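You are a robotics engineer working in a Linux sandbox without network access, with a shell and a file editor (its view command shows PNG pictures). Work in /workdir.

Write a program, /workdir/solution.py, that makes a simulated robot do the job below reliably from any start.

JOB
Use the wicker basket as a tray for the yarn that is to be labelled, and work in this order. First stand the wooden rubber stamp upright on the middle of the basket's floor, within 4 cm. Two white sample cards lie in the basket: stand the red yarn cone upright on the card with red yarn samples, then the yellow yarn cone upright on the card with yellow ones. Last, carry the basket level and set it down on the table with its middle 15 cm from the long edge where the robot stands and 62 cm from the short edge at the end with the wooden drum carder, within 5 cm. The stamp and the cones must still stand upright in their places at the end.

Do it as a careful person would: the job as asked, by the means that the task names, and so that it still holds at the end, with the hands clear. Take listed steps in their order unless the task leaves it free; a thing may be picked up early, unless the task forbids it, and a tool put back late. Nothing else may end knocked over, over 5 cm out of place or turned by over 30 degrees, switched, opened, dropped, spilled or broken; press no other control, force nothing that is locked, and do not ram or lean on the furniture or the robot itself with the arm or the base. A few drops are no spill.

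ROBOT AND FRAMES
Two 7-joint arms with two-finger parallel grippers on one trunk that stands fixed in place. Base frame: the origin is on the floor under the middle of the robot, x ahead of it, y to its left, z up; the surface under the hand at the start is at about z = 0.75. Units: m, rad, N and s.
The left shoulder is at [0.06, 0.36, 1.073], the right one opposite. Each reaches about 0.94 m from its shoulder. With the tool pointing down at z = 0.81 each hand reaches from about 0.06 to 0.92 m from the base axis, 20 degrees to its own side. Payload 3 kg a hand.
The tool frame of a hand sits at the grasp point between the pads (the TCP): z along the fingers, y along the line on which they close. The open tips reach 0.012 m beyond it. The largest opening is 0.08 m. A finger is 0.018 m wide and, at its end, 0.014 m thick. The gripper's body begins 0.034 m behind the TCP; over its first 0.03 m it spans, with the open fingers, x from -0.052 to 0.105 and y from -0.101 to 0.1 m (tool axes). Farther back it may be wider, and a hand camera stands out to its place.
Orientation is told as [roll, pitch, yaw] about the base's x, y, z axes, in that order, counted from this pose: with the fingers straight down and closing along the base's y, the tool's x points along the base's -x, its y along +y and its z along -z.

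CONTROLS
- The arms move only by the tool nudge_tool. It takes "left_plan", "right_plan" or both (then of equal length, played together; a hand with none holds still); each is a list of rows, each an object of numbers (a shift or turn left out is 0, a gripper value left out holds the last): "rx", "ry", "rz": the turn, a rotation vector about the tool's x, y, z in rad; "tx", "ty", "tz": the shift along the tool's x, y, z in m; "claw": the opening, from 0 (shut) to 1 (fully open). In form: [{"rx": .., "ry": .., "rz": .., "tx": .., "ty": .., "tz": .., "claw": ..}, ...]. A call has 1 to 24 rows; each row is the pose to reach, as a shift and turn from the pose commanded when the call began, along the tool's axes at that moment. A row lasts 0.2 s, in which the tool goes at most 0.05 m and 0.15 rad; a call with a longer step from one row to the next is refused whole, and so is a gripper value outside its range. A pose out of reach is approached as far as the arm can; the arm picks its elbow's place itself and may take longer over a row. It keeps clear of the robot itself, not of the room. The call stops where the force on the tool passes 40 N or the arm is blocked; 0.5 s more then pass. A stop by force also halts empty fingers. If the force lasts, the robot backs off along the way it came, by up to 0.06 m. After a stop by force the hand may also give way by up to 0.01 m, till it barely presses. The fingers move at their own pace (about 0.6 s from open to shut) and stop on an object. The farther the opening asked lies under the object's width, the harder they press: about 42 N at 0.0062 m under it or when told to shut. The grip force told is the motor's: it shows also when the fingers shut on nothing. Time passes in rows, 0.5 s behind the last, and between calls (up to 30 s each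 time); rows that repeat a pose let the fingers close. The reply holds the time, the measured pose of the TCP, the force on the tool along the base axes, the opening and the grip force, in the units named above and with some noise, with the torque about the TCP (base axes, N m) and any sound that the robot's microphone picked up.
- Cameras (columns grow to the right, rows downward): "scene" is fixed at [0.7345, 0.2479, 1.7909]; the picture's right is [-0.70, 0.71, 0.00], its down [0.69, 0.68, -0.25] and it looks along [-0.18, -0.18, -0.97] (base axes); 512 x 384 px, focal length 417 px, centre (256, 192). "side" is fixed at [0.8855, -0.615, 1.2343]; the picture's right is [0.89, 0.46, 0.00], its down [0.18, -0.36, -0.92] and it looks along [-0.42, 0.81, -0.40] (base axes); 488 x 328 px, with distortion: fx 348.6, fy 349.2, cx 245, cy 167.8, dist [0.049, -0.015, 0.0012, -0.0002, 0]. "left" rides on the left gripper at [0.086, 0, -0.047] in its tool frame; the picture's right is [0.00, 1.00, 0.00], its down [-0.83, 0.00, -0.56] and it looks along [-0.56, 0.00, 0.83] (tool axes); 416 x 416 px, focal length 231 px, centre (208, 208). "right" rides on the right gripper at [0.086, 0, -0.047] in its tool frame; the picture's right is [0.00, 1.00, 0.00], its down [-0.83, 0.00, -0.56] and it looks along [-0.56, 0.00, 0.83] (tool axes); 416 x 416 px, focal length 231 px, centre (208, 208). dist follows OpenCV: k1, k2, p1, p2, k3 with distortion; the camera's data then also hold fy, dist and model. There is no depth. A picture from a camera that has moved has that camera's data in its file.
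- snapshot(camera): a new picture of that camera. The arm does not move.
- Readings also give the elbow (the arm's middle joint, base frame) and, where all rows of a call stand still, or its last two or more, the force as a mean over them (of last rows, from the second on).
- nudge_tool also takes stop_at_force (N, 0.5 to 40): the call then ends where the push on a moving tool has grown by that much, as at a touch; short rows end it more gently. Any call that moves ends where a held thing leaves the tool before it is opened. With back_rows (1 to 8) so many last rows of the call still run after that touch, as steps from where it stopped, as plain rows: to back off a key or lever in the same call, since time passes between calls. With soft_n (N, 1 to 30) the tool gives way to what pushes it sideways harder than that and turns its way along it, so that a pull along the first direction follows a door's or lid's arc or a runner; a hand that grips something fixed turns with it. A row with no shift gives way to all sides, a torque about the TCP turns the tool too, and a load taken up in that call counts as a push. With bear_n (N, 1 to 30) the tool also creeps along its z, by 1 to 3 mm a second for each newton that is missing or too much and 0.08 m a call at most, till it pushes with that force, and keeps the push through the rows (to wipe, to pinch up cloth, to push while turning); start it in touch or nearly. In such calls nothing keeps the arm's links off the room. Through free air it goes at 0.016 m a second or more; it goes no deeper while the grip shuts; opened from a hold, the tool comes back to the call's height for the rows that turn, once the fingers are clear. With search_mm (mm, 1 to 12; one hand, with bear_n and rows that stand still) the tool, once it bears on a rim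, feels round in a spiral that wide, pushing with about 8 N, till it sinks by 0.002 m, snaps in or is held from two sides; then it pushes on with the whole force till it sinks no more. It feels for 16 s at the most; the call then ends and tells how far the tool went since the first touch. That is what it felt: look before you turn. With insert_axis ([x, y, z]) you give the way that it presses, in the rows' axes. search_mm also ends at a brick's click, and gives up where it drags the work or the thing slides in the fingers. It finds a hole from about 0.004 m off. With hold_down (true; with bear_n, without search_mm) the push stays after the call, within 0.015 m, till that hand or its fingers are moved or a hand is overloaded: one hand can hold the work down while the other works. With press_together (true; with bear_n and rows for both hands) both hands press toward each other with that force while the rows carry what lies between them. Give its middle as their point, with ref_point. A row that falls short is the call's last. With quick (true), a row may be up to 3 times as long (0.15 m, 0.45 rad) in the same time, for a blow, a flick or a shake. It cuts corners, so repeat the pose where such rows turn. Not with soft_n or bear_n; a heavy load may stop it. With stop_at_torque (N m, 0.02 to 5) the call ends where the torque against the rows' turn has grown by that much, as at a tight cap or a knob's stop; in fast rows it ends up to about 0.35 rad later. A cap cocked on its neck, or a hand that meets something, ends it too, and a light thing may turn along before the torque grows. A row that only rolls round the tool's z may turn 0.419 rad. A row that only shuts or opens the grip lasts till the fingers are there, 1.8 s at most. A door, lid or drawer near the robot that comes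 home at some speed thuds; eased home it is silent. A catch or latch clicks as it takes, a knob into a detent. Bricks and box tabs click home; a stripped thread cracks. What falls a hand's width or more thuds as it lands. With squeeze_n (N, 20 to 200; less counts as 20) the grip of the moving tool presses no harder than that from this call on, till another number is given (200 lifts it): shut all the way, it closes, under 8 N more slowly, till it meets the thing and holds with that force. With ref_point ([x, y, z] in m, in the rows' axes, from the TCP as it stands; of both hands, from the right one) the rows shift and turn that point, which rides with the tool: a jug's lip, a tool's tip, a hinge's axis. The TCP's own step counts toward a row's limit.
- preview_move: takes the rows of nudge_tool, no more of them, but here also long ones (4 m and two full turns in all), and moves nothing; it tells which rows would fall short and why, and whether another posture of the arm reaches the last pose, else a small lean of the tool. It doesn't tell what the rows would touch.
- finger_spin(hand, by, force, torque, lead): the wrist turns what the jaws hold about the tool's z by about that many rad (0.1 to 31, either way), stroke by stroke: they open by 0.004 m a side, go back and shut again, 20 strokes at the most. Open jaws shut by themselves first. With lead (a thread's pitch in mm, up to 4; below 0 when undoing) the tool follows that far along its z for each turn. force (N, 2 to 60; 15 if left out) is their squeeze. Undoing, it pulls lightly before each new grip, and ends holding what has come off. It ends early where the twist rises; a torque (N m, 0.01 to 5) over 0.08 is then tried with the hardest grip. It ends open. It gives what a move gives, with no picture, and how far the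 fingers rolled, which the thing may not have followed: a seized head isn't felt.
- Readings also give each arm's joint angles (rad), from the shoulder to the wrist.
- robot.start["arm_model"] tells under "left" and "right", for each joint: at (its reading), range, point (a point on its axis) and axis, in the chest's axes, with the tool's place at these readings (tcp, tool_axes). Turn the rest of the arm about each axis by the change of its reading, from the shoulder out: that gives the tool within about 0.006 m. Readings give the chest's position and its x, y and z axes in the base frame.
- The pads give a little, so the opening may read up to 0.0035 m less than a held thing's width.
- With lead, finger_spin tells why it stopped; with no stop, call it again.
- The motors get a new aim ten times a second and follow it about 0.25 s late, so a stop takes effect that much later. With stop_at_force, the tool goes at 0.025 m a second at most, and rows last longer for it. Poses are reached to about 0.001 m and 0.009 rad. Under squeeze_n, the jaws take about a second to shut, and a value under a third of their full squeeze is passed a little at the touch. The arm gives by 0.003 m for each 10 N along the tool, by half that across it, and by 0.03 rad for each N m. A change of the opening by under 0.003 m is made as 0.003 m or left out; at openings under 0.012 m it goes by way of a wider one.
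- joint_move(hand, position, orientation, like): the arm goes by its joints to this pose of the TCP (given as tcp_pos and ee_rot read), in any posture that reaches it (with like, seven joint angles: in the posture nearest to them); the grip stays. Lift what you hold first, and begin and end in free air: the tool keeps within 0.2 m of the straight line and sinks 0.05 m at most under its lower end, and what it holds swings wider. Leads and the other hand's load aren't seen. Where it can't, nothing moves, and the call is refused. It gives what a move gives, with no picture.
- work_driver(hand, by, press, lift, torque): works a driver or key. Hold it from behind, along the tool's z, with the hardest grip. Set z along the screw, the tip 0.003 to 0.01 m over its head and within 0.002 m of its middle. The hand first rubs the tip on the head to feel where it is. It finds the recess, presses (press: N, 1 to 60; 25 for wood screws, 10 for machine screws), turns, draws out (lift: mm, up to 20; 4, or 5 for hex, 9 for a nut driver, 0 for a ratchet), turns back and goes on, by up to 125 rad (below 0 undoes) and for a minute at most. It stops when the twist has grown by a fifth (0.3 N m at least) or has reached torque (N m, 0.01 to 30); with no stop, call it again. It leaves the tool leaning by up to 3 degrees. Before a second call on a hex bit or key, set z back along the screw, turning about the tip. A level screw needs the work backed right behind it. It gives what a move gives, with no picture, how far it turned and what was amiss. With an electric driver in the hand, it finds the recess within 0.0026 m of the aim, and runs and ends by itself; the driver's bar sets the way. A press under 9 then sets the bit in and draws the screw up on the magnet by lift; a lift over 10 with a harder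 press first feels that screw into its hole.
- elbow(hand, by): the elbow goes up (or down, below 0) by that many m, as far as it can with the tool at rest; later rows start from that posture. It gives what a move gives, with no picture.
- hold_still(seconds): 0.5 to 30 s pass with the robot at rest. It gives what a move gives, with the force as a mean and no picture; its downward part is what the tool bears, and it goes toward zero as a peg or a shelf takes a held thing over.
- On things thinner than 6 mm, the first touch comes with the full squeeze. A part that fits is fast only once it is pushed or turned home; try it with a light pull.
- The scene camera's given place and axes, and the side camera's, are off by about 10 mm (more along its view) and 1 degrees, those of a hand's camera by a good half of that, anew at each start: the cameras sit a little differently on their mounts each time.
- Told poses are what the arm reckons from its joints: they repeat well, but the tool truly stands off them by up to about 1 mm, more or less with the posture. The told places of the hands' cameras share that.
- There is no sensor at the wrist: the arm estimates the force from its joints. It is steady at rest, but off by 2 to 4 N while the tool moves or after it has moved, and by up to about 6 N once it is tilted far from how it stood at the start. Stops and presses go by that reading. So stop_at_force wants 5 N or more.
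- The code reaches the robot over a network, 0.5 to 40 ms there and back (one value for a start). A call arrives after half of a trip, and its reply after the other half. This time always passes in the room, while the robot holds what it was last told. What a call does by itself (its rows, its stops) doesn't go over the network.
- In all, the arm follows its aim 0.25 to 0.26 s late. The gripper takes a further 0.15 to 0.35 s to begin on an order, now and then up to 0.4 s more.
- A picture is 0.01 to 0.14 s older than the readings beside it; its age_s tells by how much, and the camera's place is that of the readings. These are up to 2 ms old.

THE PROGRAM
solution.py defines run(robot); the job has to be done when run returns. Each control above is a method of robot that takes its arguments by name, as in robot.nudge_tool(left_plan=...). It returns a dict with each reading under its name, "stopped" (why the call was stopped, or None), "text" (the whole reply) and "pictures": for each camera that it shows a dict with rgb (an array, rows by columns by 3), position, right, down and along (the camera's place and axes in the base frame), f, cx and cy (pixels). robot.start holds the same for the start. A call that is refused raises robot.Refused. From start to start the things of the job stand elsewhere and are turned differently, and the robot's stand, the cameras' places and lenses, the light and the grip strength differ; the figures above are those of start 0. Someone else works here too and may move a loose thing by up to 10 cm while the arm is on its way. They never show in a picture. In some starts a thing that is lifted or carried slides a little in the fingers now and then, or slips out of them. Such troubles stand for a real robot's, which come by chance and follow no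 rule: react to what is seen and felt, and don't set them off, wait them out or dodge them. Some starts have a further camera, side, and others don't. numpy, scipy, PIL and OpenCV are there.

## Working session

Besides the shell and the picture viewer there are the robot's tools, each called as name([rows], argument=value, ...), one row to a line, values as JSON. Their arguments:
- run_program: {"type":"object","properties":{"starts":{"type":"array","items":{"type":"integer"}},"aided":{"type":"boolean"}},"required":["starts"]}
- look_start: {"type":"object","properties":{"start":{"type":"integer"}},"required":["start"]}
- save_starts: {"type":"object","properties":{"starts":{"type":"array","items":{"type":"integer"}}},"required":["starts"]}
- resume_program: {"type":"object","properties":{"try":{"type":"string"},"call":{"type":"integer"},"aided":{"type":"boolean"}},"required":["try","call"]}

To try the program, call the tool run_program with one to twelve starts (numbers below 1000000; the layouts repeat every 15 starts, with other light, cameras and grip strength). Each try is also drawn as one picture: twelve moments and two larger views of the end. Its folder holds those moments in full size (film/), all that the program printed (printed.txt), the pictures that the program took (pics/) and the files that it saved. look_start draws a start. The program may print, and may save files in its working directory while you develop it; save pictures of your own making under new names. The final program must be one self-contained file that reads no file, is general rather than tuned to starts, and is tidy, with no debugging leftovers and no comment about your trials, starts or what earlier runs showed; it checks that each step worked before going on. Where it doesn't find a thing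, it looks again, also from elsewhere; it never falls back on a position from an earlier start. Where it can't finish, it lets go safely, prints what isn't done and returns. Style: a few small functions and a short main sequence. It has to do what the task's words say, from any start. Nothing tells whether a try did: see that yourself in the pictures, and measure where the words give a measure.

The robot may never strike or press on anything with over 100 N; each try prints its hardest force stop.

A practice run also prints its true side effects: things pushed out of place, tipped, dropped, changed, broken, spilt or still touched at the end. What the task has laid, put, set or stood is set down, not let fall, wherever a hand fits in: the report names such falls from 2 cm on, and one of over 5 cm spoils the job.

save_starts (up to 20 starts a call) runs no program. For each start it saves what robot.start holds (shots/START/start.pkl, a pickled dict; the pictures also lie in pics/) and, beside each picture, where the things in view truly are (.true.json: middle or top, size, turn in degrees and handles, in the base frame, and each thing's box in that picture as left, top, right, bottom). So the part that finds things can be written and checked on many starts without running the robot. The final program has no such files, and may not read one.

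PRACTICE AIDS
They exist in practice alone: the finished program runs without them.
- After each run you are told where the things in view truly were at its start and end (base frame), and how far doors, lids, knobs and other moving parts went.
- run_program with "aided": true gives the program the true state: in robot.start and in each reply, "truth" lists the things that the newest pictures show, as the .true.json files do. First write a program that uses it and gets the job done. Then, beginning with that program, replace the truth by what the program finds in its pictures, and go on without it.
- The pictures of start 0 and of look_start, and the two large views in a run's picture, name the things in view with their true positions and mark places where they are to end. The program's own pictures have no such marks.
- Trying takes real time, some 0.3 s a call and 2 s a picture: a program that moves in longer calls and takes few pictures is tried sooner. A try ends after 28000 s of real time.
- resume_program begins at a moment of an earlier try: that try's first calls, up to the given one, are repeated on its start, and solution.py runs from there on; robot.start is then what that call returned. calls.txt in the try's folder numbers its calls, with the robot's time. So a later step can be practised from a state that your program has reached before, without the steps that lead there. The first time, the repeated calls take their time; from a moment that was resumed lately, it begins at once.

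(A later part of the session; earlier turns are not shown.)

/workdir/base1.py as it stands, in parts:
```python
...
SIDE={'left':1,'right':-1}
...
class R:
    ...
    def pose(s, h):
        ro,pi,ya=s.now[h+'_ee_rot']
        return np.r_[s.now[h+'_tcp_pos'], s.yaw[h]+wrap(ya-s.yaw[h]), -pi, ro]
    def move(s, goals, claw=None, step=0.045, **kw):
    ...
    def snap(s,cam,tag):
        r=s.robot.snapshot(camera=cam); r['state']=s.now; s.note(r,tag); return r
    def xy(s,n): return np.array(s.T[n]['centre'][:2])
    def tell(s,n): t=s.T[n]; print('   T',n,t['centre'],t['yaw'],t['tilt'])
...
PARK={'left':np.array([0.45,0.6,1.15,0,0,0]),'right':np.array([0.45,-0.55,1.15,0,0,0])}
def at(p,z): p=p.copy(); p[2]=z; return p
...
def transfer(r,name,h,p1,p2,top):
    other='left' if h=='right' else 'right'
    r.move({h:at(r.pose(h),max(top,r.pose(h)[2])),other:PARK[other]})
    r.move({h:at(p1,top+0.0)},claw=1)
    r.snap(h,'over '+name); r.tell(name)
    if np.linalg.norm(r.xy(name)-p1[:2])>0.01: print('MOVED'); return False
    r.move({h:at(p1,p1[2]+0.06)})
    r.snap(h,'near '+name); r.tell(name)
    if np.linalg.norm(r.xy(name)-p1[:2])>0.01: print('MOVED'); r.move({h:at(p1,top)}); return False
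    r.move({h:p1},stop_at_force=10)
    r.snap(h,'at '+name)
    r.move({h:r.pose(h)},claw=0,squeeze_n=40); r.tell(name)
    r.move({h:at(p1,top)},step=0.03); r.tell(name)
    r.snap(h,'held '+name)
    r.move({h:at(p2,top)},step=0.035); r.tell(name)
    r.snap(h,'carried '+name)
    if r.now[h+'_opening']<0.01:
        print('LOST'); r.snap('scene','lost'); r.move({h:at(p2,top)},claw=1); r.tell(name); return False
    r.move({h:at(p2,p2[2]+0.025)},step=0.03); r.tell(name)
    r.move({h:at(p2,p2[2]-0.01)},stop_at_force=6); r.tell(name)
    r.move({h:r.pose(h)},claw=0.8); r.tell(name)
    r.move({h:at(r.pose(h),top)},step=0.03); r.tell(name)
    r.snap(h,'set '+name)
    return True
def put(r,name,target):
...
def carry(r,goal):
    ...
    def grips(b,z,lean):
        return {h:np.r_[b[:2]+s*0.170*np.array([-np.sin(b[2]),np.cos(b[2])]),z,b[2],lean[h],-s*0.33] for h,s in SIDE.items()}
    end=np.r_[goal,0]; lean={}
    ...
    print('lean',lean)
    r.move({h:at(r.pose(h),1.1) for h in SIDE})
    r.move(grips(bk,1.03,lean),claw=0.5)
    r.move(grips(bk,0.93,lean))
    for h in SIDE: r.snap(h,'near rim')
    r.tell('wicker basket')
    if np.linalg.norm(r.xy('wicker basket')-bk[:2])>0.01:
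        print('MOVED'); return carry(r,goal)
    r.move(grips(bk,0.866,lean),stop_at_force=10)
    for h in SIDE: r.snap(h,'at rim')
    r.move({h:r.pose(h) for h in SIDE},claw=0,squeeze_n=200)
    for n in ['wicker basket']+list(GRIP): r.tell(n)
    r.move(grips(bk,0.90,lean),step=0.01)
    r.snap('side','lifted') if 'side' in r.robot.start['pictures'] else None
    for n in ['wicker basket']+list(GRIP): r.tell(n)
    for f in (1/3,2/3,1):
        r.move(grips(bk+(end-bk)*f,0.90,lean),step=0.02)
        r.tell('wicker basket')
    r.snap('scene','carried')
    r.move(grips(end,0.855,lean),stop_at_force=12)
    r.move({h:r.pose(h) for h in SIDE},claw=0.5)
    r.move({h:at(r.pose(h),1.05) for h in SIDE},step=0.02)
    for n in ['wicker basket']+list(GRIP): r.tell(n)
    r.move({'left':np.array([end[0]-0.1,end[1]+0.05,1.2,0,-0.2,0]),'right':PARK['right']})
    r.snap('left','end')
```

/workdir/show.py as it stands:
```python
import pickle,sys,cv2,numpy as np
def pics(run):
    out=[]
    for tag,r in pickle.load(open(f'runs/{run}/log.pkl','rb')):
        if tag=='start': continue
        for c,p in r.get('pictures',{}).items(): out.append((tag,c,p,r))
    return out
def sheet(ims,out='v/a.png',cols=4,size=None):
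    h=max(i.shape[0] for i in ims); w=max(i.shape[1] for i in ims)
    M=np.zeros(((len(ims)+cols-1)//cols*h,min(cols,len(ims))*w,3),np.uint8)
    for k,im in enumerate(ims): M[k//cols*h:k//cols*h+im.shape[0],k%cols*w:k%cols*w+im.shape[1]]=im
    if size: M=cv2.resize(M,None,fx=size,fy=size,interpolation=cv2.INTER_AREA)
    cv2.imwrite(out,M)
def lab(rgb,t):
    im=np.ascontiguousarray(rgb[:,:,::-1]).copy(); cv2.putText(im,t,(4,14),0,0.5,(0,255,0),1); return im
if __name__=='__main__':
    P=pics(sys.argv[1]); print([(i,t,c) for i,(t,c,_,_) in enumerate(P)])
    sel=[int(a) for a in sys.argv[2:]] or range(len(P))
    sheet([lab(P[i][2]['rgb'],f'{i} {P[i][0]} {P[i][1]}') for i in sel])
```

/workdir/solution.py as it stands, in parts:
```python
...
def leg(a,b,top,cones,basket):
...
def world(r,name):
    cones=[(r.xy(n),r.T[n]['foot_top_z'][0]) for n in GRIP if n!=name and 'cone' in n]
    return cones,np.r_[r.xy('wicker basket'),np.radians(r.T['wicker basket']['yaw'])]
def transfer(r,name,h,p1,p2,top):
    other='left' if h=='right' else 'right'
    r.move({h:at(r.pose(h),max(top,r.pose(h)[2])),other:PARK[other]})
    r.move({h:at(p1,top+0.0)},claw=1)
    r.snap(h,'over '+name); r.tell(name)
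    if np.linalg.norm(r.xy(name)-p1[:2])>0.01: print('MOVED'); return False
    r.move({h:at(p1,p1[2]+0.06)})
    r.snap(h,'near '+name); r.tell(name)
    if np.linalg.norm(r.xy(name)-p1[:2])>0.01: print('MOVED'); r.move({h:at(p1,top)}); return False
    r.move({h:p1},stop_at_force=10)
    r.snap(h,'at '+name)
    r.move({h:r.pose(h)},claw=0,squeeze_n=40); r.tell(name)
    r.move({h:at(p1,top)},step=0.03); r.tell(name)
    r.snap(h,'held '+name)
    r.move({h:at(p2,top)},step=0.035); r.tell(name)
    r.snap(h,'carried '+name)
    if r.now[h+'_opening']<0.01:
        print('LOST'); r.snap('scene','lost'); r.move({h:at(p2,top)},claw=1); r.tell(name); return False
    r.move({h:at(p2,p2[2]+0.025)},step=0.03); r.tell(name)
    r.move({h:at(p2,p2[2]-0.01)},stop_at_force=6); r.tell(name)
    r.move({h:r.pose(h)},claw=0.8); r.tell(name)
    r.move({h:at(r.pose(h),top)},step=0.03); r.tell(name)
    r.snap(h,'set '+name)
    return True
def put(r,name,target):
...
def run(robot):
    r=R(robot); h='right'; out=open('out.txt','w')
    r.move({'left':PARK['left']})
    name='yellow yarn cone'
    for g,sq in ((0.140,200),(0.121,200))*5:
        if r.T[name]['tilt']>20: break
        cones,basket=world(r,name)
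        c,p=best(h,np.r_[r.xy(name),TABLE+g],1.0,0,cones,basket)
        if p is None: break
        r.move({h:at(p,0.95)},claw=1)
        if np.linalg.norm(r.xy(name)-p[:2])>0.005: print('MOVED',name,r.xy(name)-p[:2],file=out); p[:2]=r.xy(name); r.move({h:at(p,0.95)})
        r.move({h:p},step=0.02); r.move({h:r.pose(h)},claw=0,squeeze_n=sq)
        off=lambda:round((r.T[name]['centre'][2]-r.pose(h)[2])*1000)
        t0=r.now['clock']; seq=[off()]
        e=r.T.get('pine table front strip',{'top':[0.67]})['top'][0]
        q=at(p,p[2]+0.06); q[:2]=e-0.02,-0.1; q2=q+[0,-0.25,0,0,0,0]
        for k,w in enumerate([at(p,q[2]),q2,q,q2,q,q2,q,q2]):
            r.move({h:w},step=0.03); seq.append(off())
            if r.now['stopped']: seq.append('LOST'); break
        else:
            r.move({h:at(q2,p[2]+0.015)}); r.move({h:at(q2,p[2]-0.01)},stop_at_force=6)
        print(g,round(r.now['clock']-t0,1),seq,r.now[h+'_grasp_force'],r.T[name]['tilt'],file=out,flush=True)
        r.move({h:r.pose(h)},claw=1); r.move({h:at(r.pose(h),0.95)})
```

```bash
cd /workdir; cat base1.py > solution.py; cat >> solution.py <<'E'
import sys
GRIP={'rubber stamp':0.048,'red yarn cone':0.122,'yellow yarn cone':0.122}
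OFFS=[(0.04,0),(0,0.04),(-0.04,0),(0,-0.04),(0,0)]
def scan(r,spots,z,tag,lean=-0.2):
    for dx,dy in OFFS:
        r.move({h:np.array([s[0]+dx,s[1]+dy,z,0,lean,0]) for h,s in spots.items()},claw=1)
        for h in spots: r.snap(h,tag)
def wide(r,tag):
    r.move({h:at(r.pose(h),1.13) for h in SIDE})
    scan(r,{'left':(0.63,0.3),'right':(0.63,-0.17)},1.13,tag)
def run(robot):
    r=R(robot); sys.stdout=open('out.txt','w',buffering=1)
    try:
        r.move({'right':np.array([0.52,-0.65,1.17,0,-0.3,0])})
        r.snap('right','corner')
        wide(r,'wide')
        for name,t in (('rubber stamp','wicker basket'),('red yarn cone','red yarn sample card'),('yellow yarn cone','yellow yarn sample card')):
            if not put(r,name,t):
                wide(r,'fallen'); return
        r.move({'right':PARK['right'],'left':at(r.pose('left'),1.1)})
        scan(r,{'left':r.xy('wicker basket')},1.05,'filled')
        top=r.T['pine table front strip']['top'] if 'pine table front strip' in r.T else [0.62,0.1]
        r.loud=True
        carry(r,np.array(top[:2])+[0.02,-0.33])
    finally:
        pickle.dump(r.log,open('log.pkl','wb'))
E
python3 - <<'E'
s=open('/workdir/solution.py').read()
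s=s.replace("""    r.snap(h,'held '+name)
""","").replace("""    r.snap(h,'carried '+name)
""","").replace("""    r.move({h:at(p1,top)},step=0.03); r.tell(name)
""","""    r.move({h:at(p1,top)}); r.tell(name)
""").replace("r.move({h:at(p2,top)},step=0.035); r.tell(name)","if not r.now['stopped']: r.move({h:at(p2,top)}); r.tell(name)").replace("if r.now[h+'_opening']<0.01:","if r.now['stopped']:").replace("r.snap('scene','lost'); r.move({h:at(p2,top)},claw=1)","r.move({h:at(r.pose(h),top)},claw=1)").replace("r.move({h:at(p2,p2[2]+0.025)},step=0.03); r.tell(name)","""r.move({h:at(p2,p2[2]+0.02)}); r.tell(name)
    if r.now['stopped']: print('LOST low'); r.move({h:r.pose(h)},claw=1); r.move({h:at(p2,top)}); return False""").replace("grips(bk,0.866,lean)","grips(bk,0.858,lean)").replace("grips(end,0.855,lean)","grips(end,0.848,lean)").replace("grips(bk,0.90,lean)","grips(bk,0.89,lean)").replace("*f,0.90,lean)","*f,0.89,lean)").replace("-s*0.33]","-s*0.38]").replace("s*0.170*","s*0.168*")
open('/workdir/solution.py','w').write(s)
E
cp solution.py aided2.py
```

```text
(no output)
```

run_program(starts=[0,10,3], aided=true)

```text
start 0: the program ran to its end; ended at 148 s after 109 calls; force stops 1, the hardest at 40 N; side effects: none; picture: runs/008_start0/film.png
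truly, at the start (base frame, m): rubber stamp middle [0.732, -0.18, 0.789], turned 39.0 degrees; wicker basket middle [0.69, 0.3, 0.815], turned -90.0 degrees; red yarn cone middle [0.762, -0.071, 0.825], turned -86.0 degrees; red yarn sample card middle [0.69, 0.205, 0.759], turned 180.0 degrees; yellow yarn cone middle [0.606, -0.095, 0.825], turned 97.0 degrees; yellow yarn sample card middle [0.69, 0.395, 0.759], turned 180.0 degrees; pine table front strip top [0.67, 0.15, 0.75], turned -90.0 degrees
truly, at the end (base frame, m): rubber stamp middle [0.691, -0.179, 0.797], turned 89.0 degrees; wicker basket middle [0.692, -0.18, 0.815], turned -90.0 degrees; red yarn cone middle [0.693, -0.272, 0.833], turned -107.0 degrees; red yarn sample card middle [0.693, -0.273, 0.759], turned -179.0 degrees; yellow yarn cone middle [0.692, -0.083, 0.833], turned -161.0 degrees; yellow yarn sample card middle [0.692, -0.084, 0.759], turned 180.0 degrees; pine table front strip top [0.67, 0.15, 0.75], turned -90.0 degrees
truly, parts that move: warp beam turns from 0 (shut) to -14 (open) degrees: -0 at the start, -0 to -0 on the way, -0 at the end; warp beam wing nut turns from 0 (shut) to 180 (open) degrees: 0 at the start, 0 to 0 on the way, 0 at the end; row counter count key slides from 0 (shut) to 2 (open) mm: -0 at the start, -0 to -0 on the way, -0 at the end; row counter reset key slides from 0 (shut) to 2 (open) mm: -0 at the start, -0 to -0 on the way, -0 at the end

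start 10: the program ran to its end; ended at 141 s after 109 calls; force stops 1, the hardest at 41 N; side effects: none; picture: runs/008_start10/film.png
truly, at the start (base frame, m): rubber stamp middle [0.724, -0.265, 0.789], turned 103.0 degrees; wicker basket middle [0.771, 0.302, 0.815], turned 95.0 degrees; red yarn cone middle [0.767, -0.046, 0.825], turned -49.0 degrees; red yarn sample card middle [0.763, 0.397, 0.759], turned 5.0 degrees; yellow yarn cone middle [0.635, -0.15, 0.825], turned 20.0 degrees; yellow yarn sample card middle [0.779, 0.207, 0.759], turned 5.0 degrees; pine table front strip top [0.72, 0.1, 0.75], turned -90.0 degrees; wide shed stick middle [0.895, -0.285, 0.754], turned -90.0 degrees
truly, at the end (base frame, m): rubber stamp middle [0.745, -0.198, 0.797], turned 61.0 degrees; wicker basket middle [0.745, -0.199, 0.815], turned 91.0 degrees; red yarn cone middle [0.746, -0.102, 0.833], turned 38.0 degrees; red yarn sample card middle [0.746, -0.101, 0.759], turned 3.0 degrees; yellow yarn cone middle [0.745, -0.29, 0.833], turned -2.0 degrees; yellow yarn sample card middle [0.747, -0.292, 0.759], turned 2.0 degrees; pine table front strip top [0.72, 0.1, 0.75], turned -90.0 degrees
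truly, parts that move: warp beam turns from 0 (shut) to -14 (open) degrees: -0 at the start, -0 to -0 on the way, -0 at the end; warp beam wing nut turns from 0 (shut) to 180 (open) degrees: 0 at the start, 0 to 0 on the way, 0 at the end; row counter count key slides from 0 (shut) to 2 (open) mm: -0 at the start, -0 to -0 on the way, -0 at the end; row counter reset key slides from 0 (shut) to 2 (open) mm: -0 at the start, -0 to -0 on the way, -0 at the end

start 3: the program ran to its end; ended at 122 s after 96 calls; force stops 1, the hardest at 41 N; side effects: none; picture: runs/008_start3/film.png
truly, at the start (base frame, m): rubber stamp middle [0.656, -0.179, 0.789], turned 153.0 degrees; wicker basket middle [0.61, 0.367, 0.815], turned 100.0 degrees; red yarn cone middle [0.673, 0.016, 0.825], turned -11.0 degrees; red yarn sample card middle [0.594, 0.461, 0.759], turned 10.0 degrees; yellow yarn cone middle [0.551, -0.076, 0.825], turned 71.0 degrees; yellow yarn sample card middle [0.626, 0.273, 0.759], turned 10.0 degrees; pine table front strip top [0.62, 0.15, 0.75], turned -90.0 degrees; wide shed stick middle [0.795, -0.235, 0.754], turned -90.0 degrees; sanding block middle [0.89, -0.17, 0.765], turned -86.0 degrees
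truly, at the end (base frame, m): rubber stamp middle [0.641, -0.181, 0.797], turned -44.0 degrees; wicker basket middle [0.641, -0.181, 0.815], turned 89.0 degrees; red yarn cone middle [0.642, -0.087, 0.833], turned 68.0 degrees; red yarn sample card middle [0.642, -0.087, 0.759], turned -1.0 degrees; yellow yarn cone middle [0.639, -0.278, 0.833], turned 45.0 degrees; yellow yarn sample card middle [0.64, -0.277, 0.759], turned 1.0 degrees; pine table front strip top [0.62, 0.15, 0.75], turned -90.0 degrees
truly, parts that move: warp beam turns from 0 (shut) to -14 (open) degrees: -0 at the start, -0 to -0 on the way, -0 at the end; warp beam wing nut turns from 0 (shut) to 180 (open) degrees: 0 at the start, 0 to 0 on the way, 0 at the end; row counter reset key slides from 0 (shut) to 2 (open) mm: -0 at the start, -0 to -0 on the way, -0 at the end; row counter count key slides from 0 (shut) to 2 (open) mm: -0 at the start, -0 to -0 on the way, -0 at the end
```

```bash
cd /workdir; for d in runs/008_*; do echo $d; grep -E "PLAN|LOST|MOVED|FALLEN" $d/out.txt | cut -c1-80; done; sed -n '/^lean/,$p' runs/008_start10/out.txt | cut -c1-230
```

```text
runs/008_start0
PLAN rubber stamp False (np.float64(0.3245777217091382), 'right', array([ 0.732 
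PLAN rubber stamp True (np.float64(1.7222079766261393), 'left', array([ 0.585   
PLAN red yarn cone True (np.float64(1.1680242594999908), 'left', array([ 0.762  
PLAN yellow yarn cone True (np.float64(0.15707963267948963), 'left', array([ 0.6
runs/008_start10
PLAN rubber stamp False (np.float64(0.23561944901923448), 'right', array([ 0.724
PLAN rubber stamp True (np.float64(1.4255828695079054), 'left', array([ 0.64    
PLAN red yarn cone True (np.float64(1.2203841370598207), 'left', array([ 0.767  
PLAN yellow yarn cone True (np.float64(0.517095766674323), 'left', array([ 0.635
runs/008_start3
PLAN rubber stamp True (np.float64(2.073946186149494), 'left', array([ 0.656    
PLAN red yarn cone True (np.float64(0.2068159399955972), 'left', array([ 0.673  
PLAN yellow yarn cone True (np.float64(0.1308996938995747), 'left', array([ 0.55
lean {'left': np.float64(0.0), 'right': np.float64(0.5235987755982988)}
  mv 110.9  [('l', [0.771, 0.302, 1.1, -0.002, -0.2, -0.002], [0.2, 0.4, -0.3], 0.0799), ('r', [0.45, -0.55, 1.1, 0.0, 0.004, 0.002], [0.2, -0.9, 1.2], 0.0637)] []
  mv 115.7  [('l', [0.757, 0.468, 1.03, 0.087, 0.002, -0.377], [-2.4, 0.3, -2.1], 0.04), ('r', [0.786, 0.135, 1.027, 0.087, 0.517, 0.375], [-0.7, 0.3, 1.4], 0.0396)] []
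  mv 117.6  [('l', [0.756, 0.47, 0.931, 0.087, -0.0, -0.386], [-1.2, 0.0, -2.1], 0.04), ('r', [0.786, 0.135, 0.93, 0.084, 0.524, 0.382], [-0.9, 0.3, 1.7], 0.0396)] []
   T wicker basket [0.771, 0.302, 0.815] 95.0 0
  mv 121.0  [('l', [0.756, 0.469, 0.858, 0.086, -0.0, -0.377], [-1.4, 0.0, -0.9], 0.04), ('r', [0.786, 0.135, 0.859, 0.093, 0.524, 0.384], [-2.0, -0.7, 5.4], 0.0396)] []
  mv 122.2  [('l', [0.755, 0.475, 0.856, 0.089, -0.002, -0.361], [-3.4, 8.6, -1.0], 0.0122), ('r', [0.788, 0.129, 0.857, 0.079, 0.52, 0.377], [0.8, -8.3, 3.5], 0.0137)] []
   T wicker basket [0.771, 0.303, 0.815] 95.0 0
   T rubber stamp [0.771, 0.303, 0.797] 65.0 0
   T red yarn cone [0.763, 0.397, 0.833] 41.0 0
   T yellow yarn cone [0.777, 0.21, 0.833] 1.0 0
  mv 123.5  [('l', [0.756, 0.476, 0.89, 0.098, -0.003, -0.382], [-4.8, 18.6, -1.5], 0.013), ('r', [0.788, 0.129, 0.886, 0.08, 0.522, 0.37], [4.3, -17.1, 1.0], 0.0137)] []
   T wicker basket [0.77, 0.303, 0.84] 95.0 2
   T rubber stamp [0.77, 0.305, 0.822] 65.0 2
   T red yarn cone [0.764, 0.4, 0.86] 43.0 2
   T yellow yarn cone [0.778, 0.213, 0.858] 3.0 2
  mv 126.0  [('l', [0.751, 0.297, 0.892, 0.061, 0.002, -0.37], [-5.3, 25.8, -5.1], 0.0126), ('r', [0.774, -0.05, 0.89, 0.052, 0.529, 0.377], [3.3, -26.2, -1.3], 0.0137)] []
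   T wicker basket [0.761, 0.124, 0.844] 93.0 2
  mv 128.6  [('l', [0.746, 0.12, 0.894, 0.035, -0.0, -0.37], [-3.4, 36.3, -5.2], 0.013), ('r', [0.76, -0.228, 0.889, 0.019, 0.529, 0.373], [2.8, -35.2, -2.0], 0.0137)] []
   T wicker basket [0.752, -0.053, 0.844] 92.0 2
  mv 130.0 stopped in row 5 (right hand): the force on the tool passed its limit at 41 N (the reading [('l', [0.745, 0.06, 0.89, 0.023, -0.004, -0.361], [-1.6, -0.9, -6.2], 0.0126), ('r', [0.756, -0.288, 0.886, -0.004, 0.52, 0.363
   T wicker basket [0.749, -0.113, 0.841] 91.0 2
  mv 134.7 stopped in row 3 (left hand): the force on the tool changed by as much as was asked; the c [('l', [0.742, -0.026, 0.863, 0.006, 0.005, -0.359], [-3.3, 2.5, -5.5], 0.0122), ('r', [0.747, -0.374, 0.863, -0.021, 0.532, 0.3
  mv 136.4  [('l', [0.743, -0.026, 0.864, 0.007, 0.005, -0.358], [-0.8, -1.6, -0.7], 0.04), ('r', [0.747, -0.374, 0.862, -0.009, 0.534, 0.375], [-1.6, -0.6, 2.0], 0.04)] []
  mv 138.9  [('l', [0.743, -0.02, 1.052, 0.007, 0.004, -0.382], [-0.3, -2.3, -2.3], 0.04), ('r', [0.747, -0.373, 1.05, -0.009, 0.532, 0.374], [-0.6, -0.2, 0.7], 0.04)] []
   T wicker basket [0.745, -0.199, 0.815] 91.0 0
   T rubber stamp [0.745, -0.198, 0.797] 61.0 0
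   T red yarn cone [0.746, -0.102, 0.833] 38.0 0
   T yellow yarn cone [0.745, -0.29, 0.833] -2.0 0
  mv 140.5  [('l', [0.698, -0.086, 1.113, 0.005, -0.083, -0.227], [-0.5, -0.2, -1.3], 0.04), ('r', [0.598, -0.461, 1.1, -0.003, 0.274, 0.185], [-0.6, -0.2, 0.2], 0.04)] []
```

```bash
cd /workdir; cat > t_stereo.py <<'E'
import numpy as np, cv2, sys, time
from show import *
TABLE=0.75
def matrix(p):
    K=np.array([[p['f'],0,p['cx']-0.5],[0,p['f'],p['cy']-0.5],[0,0,1]])
    R=np.array([p['right'],p['down'],p['along']])
    return K@np.c_[R,-R@p['position']]
def texture(p):
    g=np.log(p['rgb'].astype(np.float32)+12)
    d=cv2.GaussianBlur(g,(0,0),0.7)-cv2.GaussianBlur(g,(0,0),2.5)
    return d
def heights(views,levels=np.arange(-0.012,0.19,0.003)):
    ref=views[-1]; T=[texture(v) for v in views]; P=[matrix(v) for v in views]
    blur=lambda a:cv2.GaussianBlur(a.sum(2),(0,0),1.8)
    e0=blur(T[-1]**2); S=[]
    for z in levels+TABLE:
        H=[np.c_[m[:,:2],m[:,2]*z+m[:,3]] for m in P]; s=[]
        for t,h in zip(T[:-1],H):
            w=cv2.warpPerspective(t,h@np.linalg.inv(H[-1]),(416,416),flags=cv2.INTER_LINEAR|cv2.WARP_INVERSE_MAP)
            s.append(2*blur(w*T[-1])/(blur(w*w)+e0+3e-4))
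        S.append((sum(s)-np.min(s,0))/(len(s)-1))
    S=np.array(S); S[np.abs(levels)<0.004]+=0.03
    return levels[S.argmax(0)],S.max(0)
if __name__=='__main__':
    ims=[]
    for run,tag,cam in [('008_start0','wide','right'),('008_start10','wide','left'),('008_start3','filled','left'),('008_start3','wide','right')]:
        V=[p for t,c,p,r in pics(run) if t==tag and c==cam]
        t0=time.time(); h,s=heights(V); print(time.time()-t0)
        im=cv2.applyColorMap(np.clip((h+0.012)/0.19*255,0,255).astype(np.uint8),cv2.COLORMAP_TURBO); im[s<0.45]=0
        ims+=[lab(V[-1]['rgb'],run),im]
    sheet(ims)
E
python3 t_stereo.py
```

```text
2.26456618309021
2.196260452270508
2.196329116821289
2.2416415214538574
```

View /workdir/v/a.png

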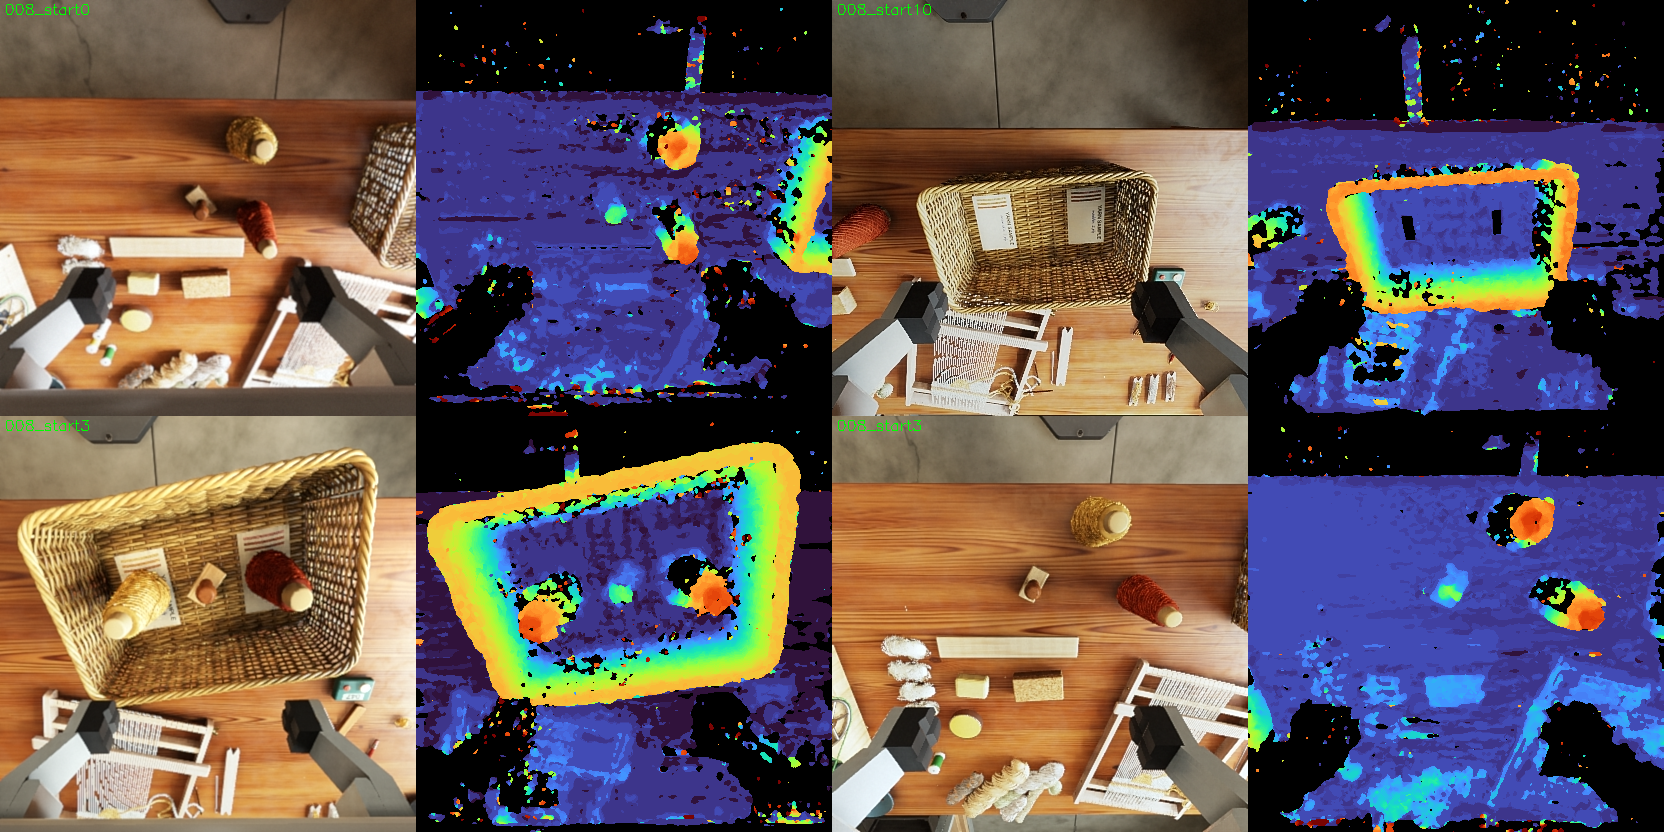

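```bash
cd /workdir; cat > t_fing.py <<'E'
from show import *
ims=[]
for run in ['008_start0','008_start10','008_start3']:
    for cam in ('left','right'):
        V=np.array([p['rgb'] for t,c,p,r in pics(run) if t=='wide' and c==cam])
        m=V.max(0)
        im=np.hstack([m[265:365,40:150],m[265:365,266:376]])
        ims.append(lab(cv2.resize(im,None,fx=3,fy=3,interpolation=cv2.INTER_NEAREST),run+cam))
sheet(ims,cols=2)
E
python3 t_fing.py
```

```text
(no output)
```

View /workdir/v/a.png

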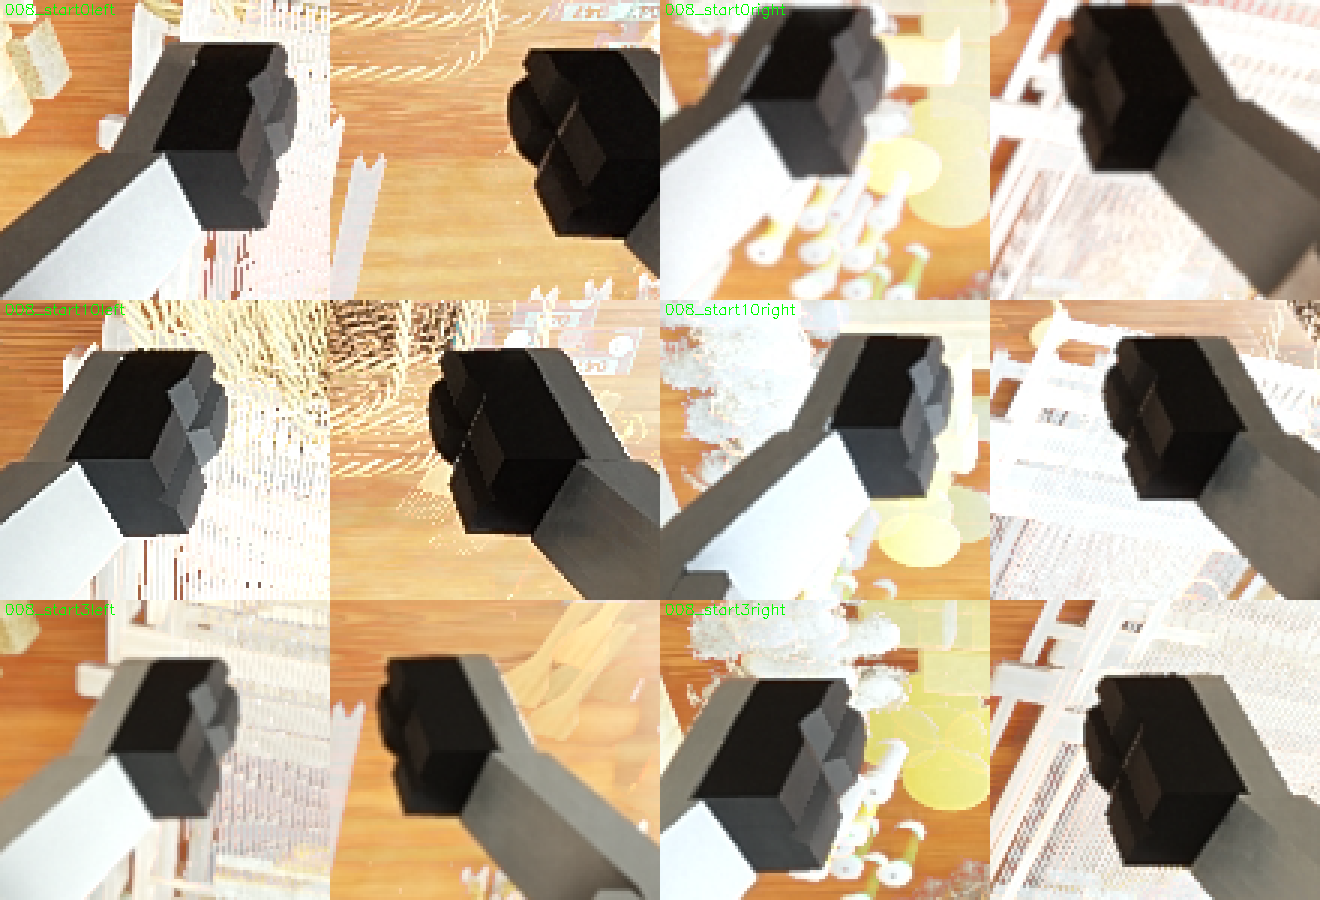

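```bash
cd /workdir; python3 - <<'E'
s=open('aided2.py').read()
s=s[:s.index('def run(robot)')]
s=s.replace("""    r.move({h:at(p1,top+0.0)},claw=1)
    r.snap(h,'over '+name); r.tell(name)
""","""    hov=at(p1,0.95 if 'stamp' in name else 0.98)
    r.move({h:at(p1,top)},claw=1)
    for dx,dy in OFFS:
        r.move({h:hov+[dx/2,dy/2,0,0,0,0]}); r.snap(h,'close '+name)
""").replace("""    r.snap(h,'near '+name); r.tell(name)
""","").replace("""    r.snap(h,'at '+name)
""","").replace("""    r.snap(h,'set '+name)
""","")
s+='''
def spill(r,name,where,rng):
    cones,basket=world(r,name); g=GRIP[name]
    a=np.r_[r.xy(name),r.T[name]['foot_top_z'][0]+g]
    L=leg(a,np.r_[where,0.9+g],0.9+g,cones,basket)
    if L[0]==np.inf: return
    _,h,p1,p2=L
    r.move({h:at(r.pose(h),1.06),('left' if h=='right' else 'right'):PARK['left' if h=='right' else 'right']})
    r.move({h:at(p1,1.03)},claw=1); r.move({h:p1},step=0.03); r.move({h:r.pose(h)},claw=0)
    r.move({h:at(p1,1.05)})
    if not r.now['stopped']: r.move({h:at(p2,1.045)})
    r.move({h:r.pose(h)},claw=1); r.move({h:at(r.pose(h),1.1)}); r.tell(name)
def run(robot):
    r=R(robot); sys.stdout=open('out.txt','w',buffering=1)
    rng=np.random.default_rng(int(robot.start['left_tcp_pos'][0]*1e4))
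    try:
        r.move({'right':np.array([0.55,-0.65,1.15,0,-0.2,0])})
        r.snap('right','corner')
        wide(r,'wide')
        for name,t in (('rubber stamp','wicker basket'),('red yarn cone','red yarn sample card')):
            if not put(r,name,t): break
        r.move({'right':PARK['right'],'left':at(r.pose('left'),1.1)})
        scan(r,{'left':r.xy('wicker basket')-[0.02,0]},1.05,'filled')
        b=r.xy('wicker basket')
        spill(r,'yellow yarn cone',b+[rng.uniform(-0.03,0.06),rng.choice([-0.195,-0.15,0.015])],rng)
        wide(r,'fallen')
        for n in GRIP: r.tell(n)
    finally:
        pickle.dump(r.log,open('log.pkl','wb'))
'''
open('solution.py','w').write(s)
E
cp solution.py aided3.py
```

```text
(no output)
```

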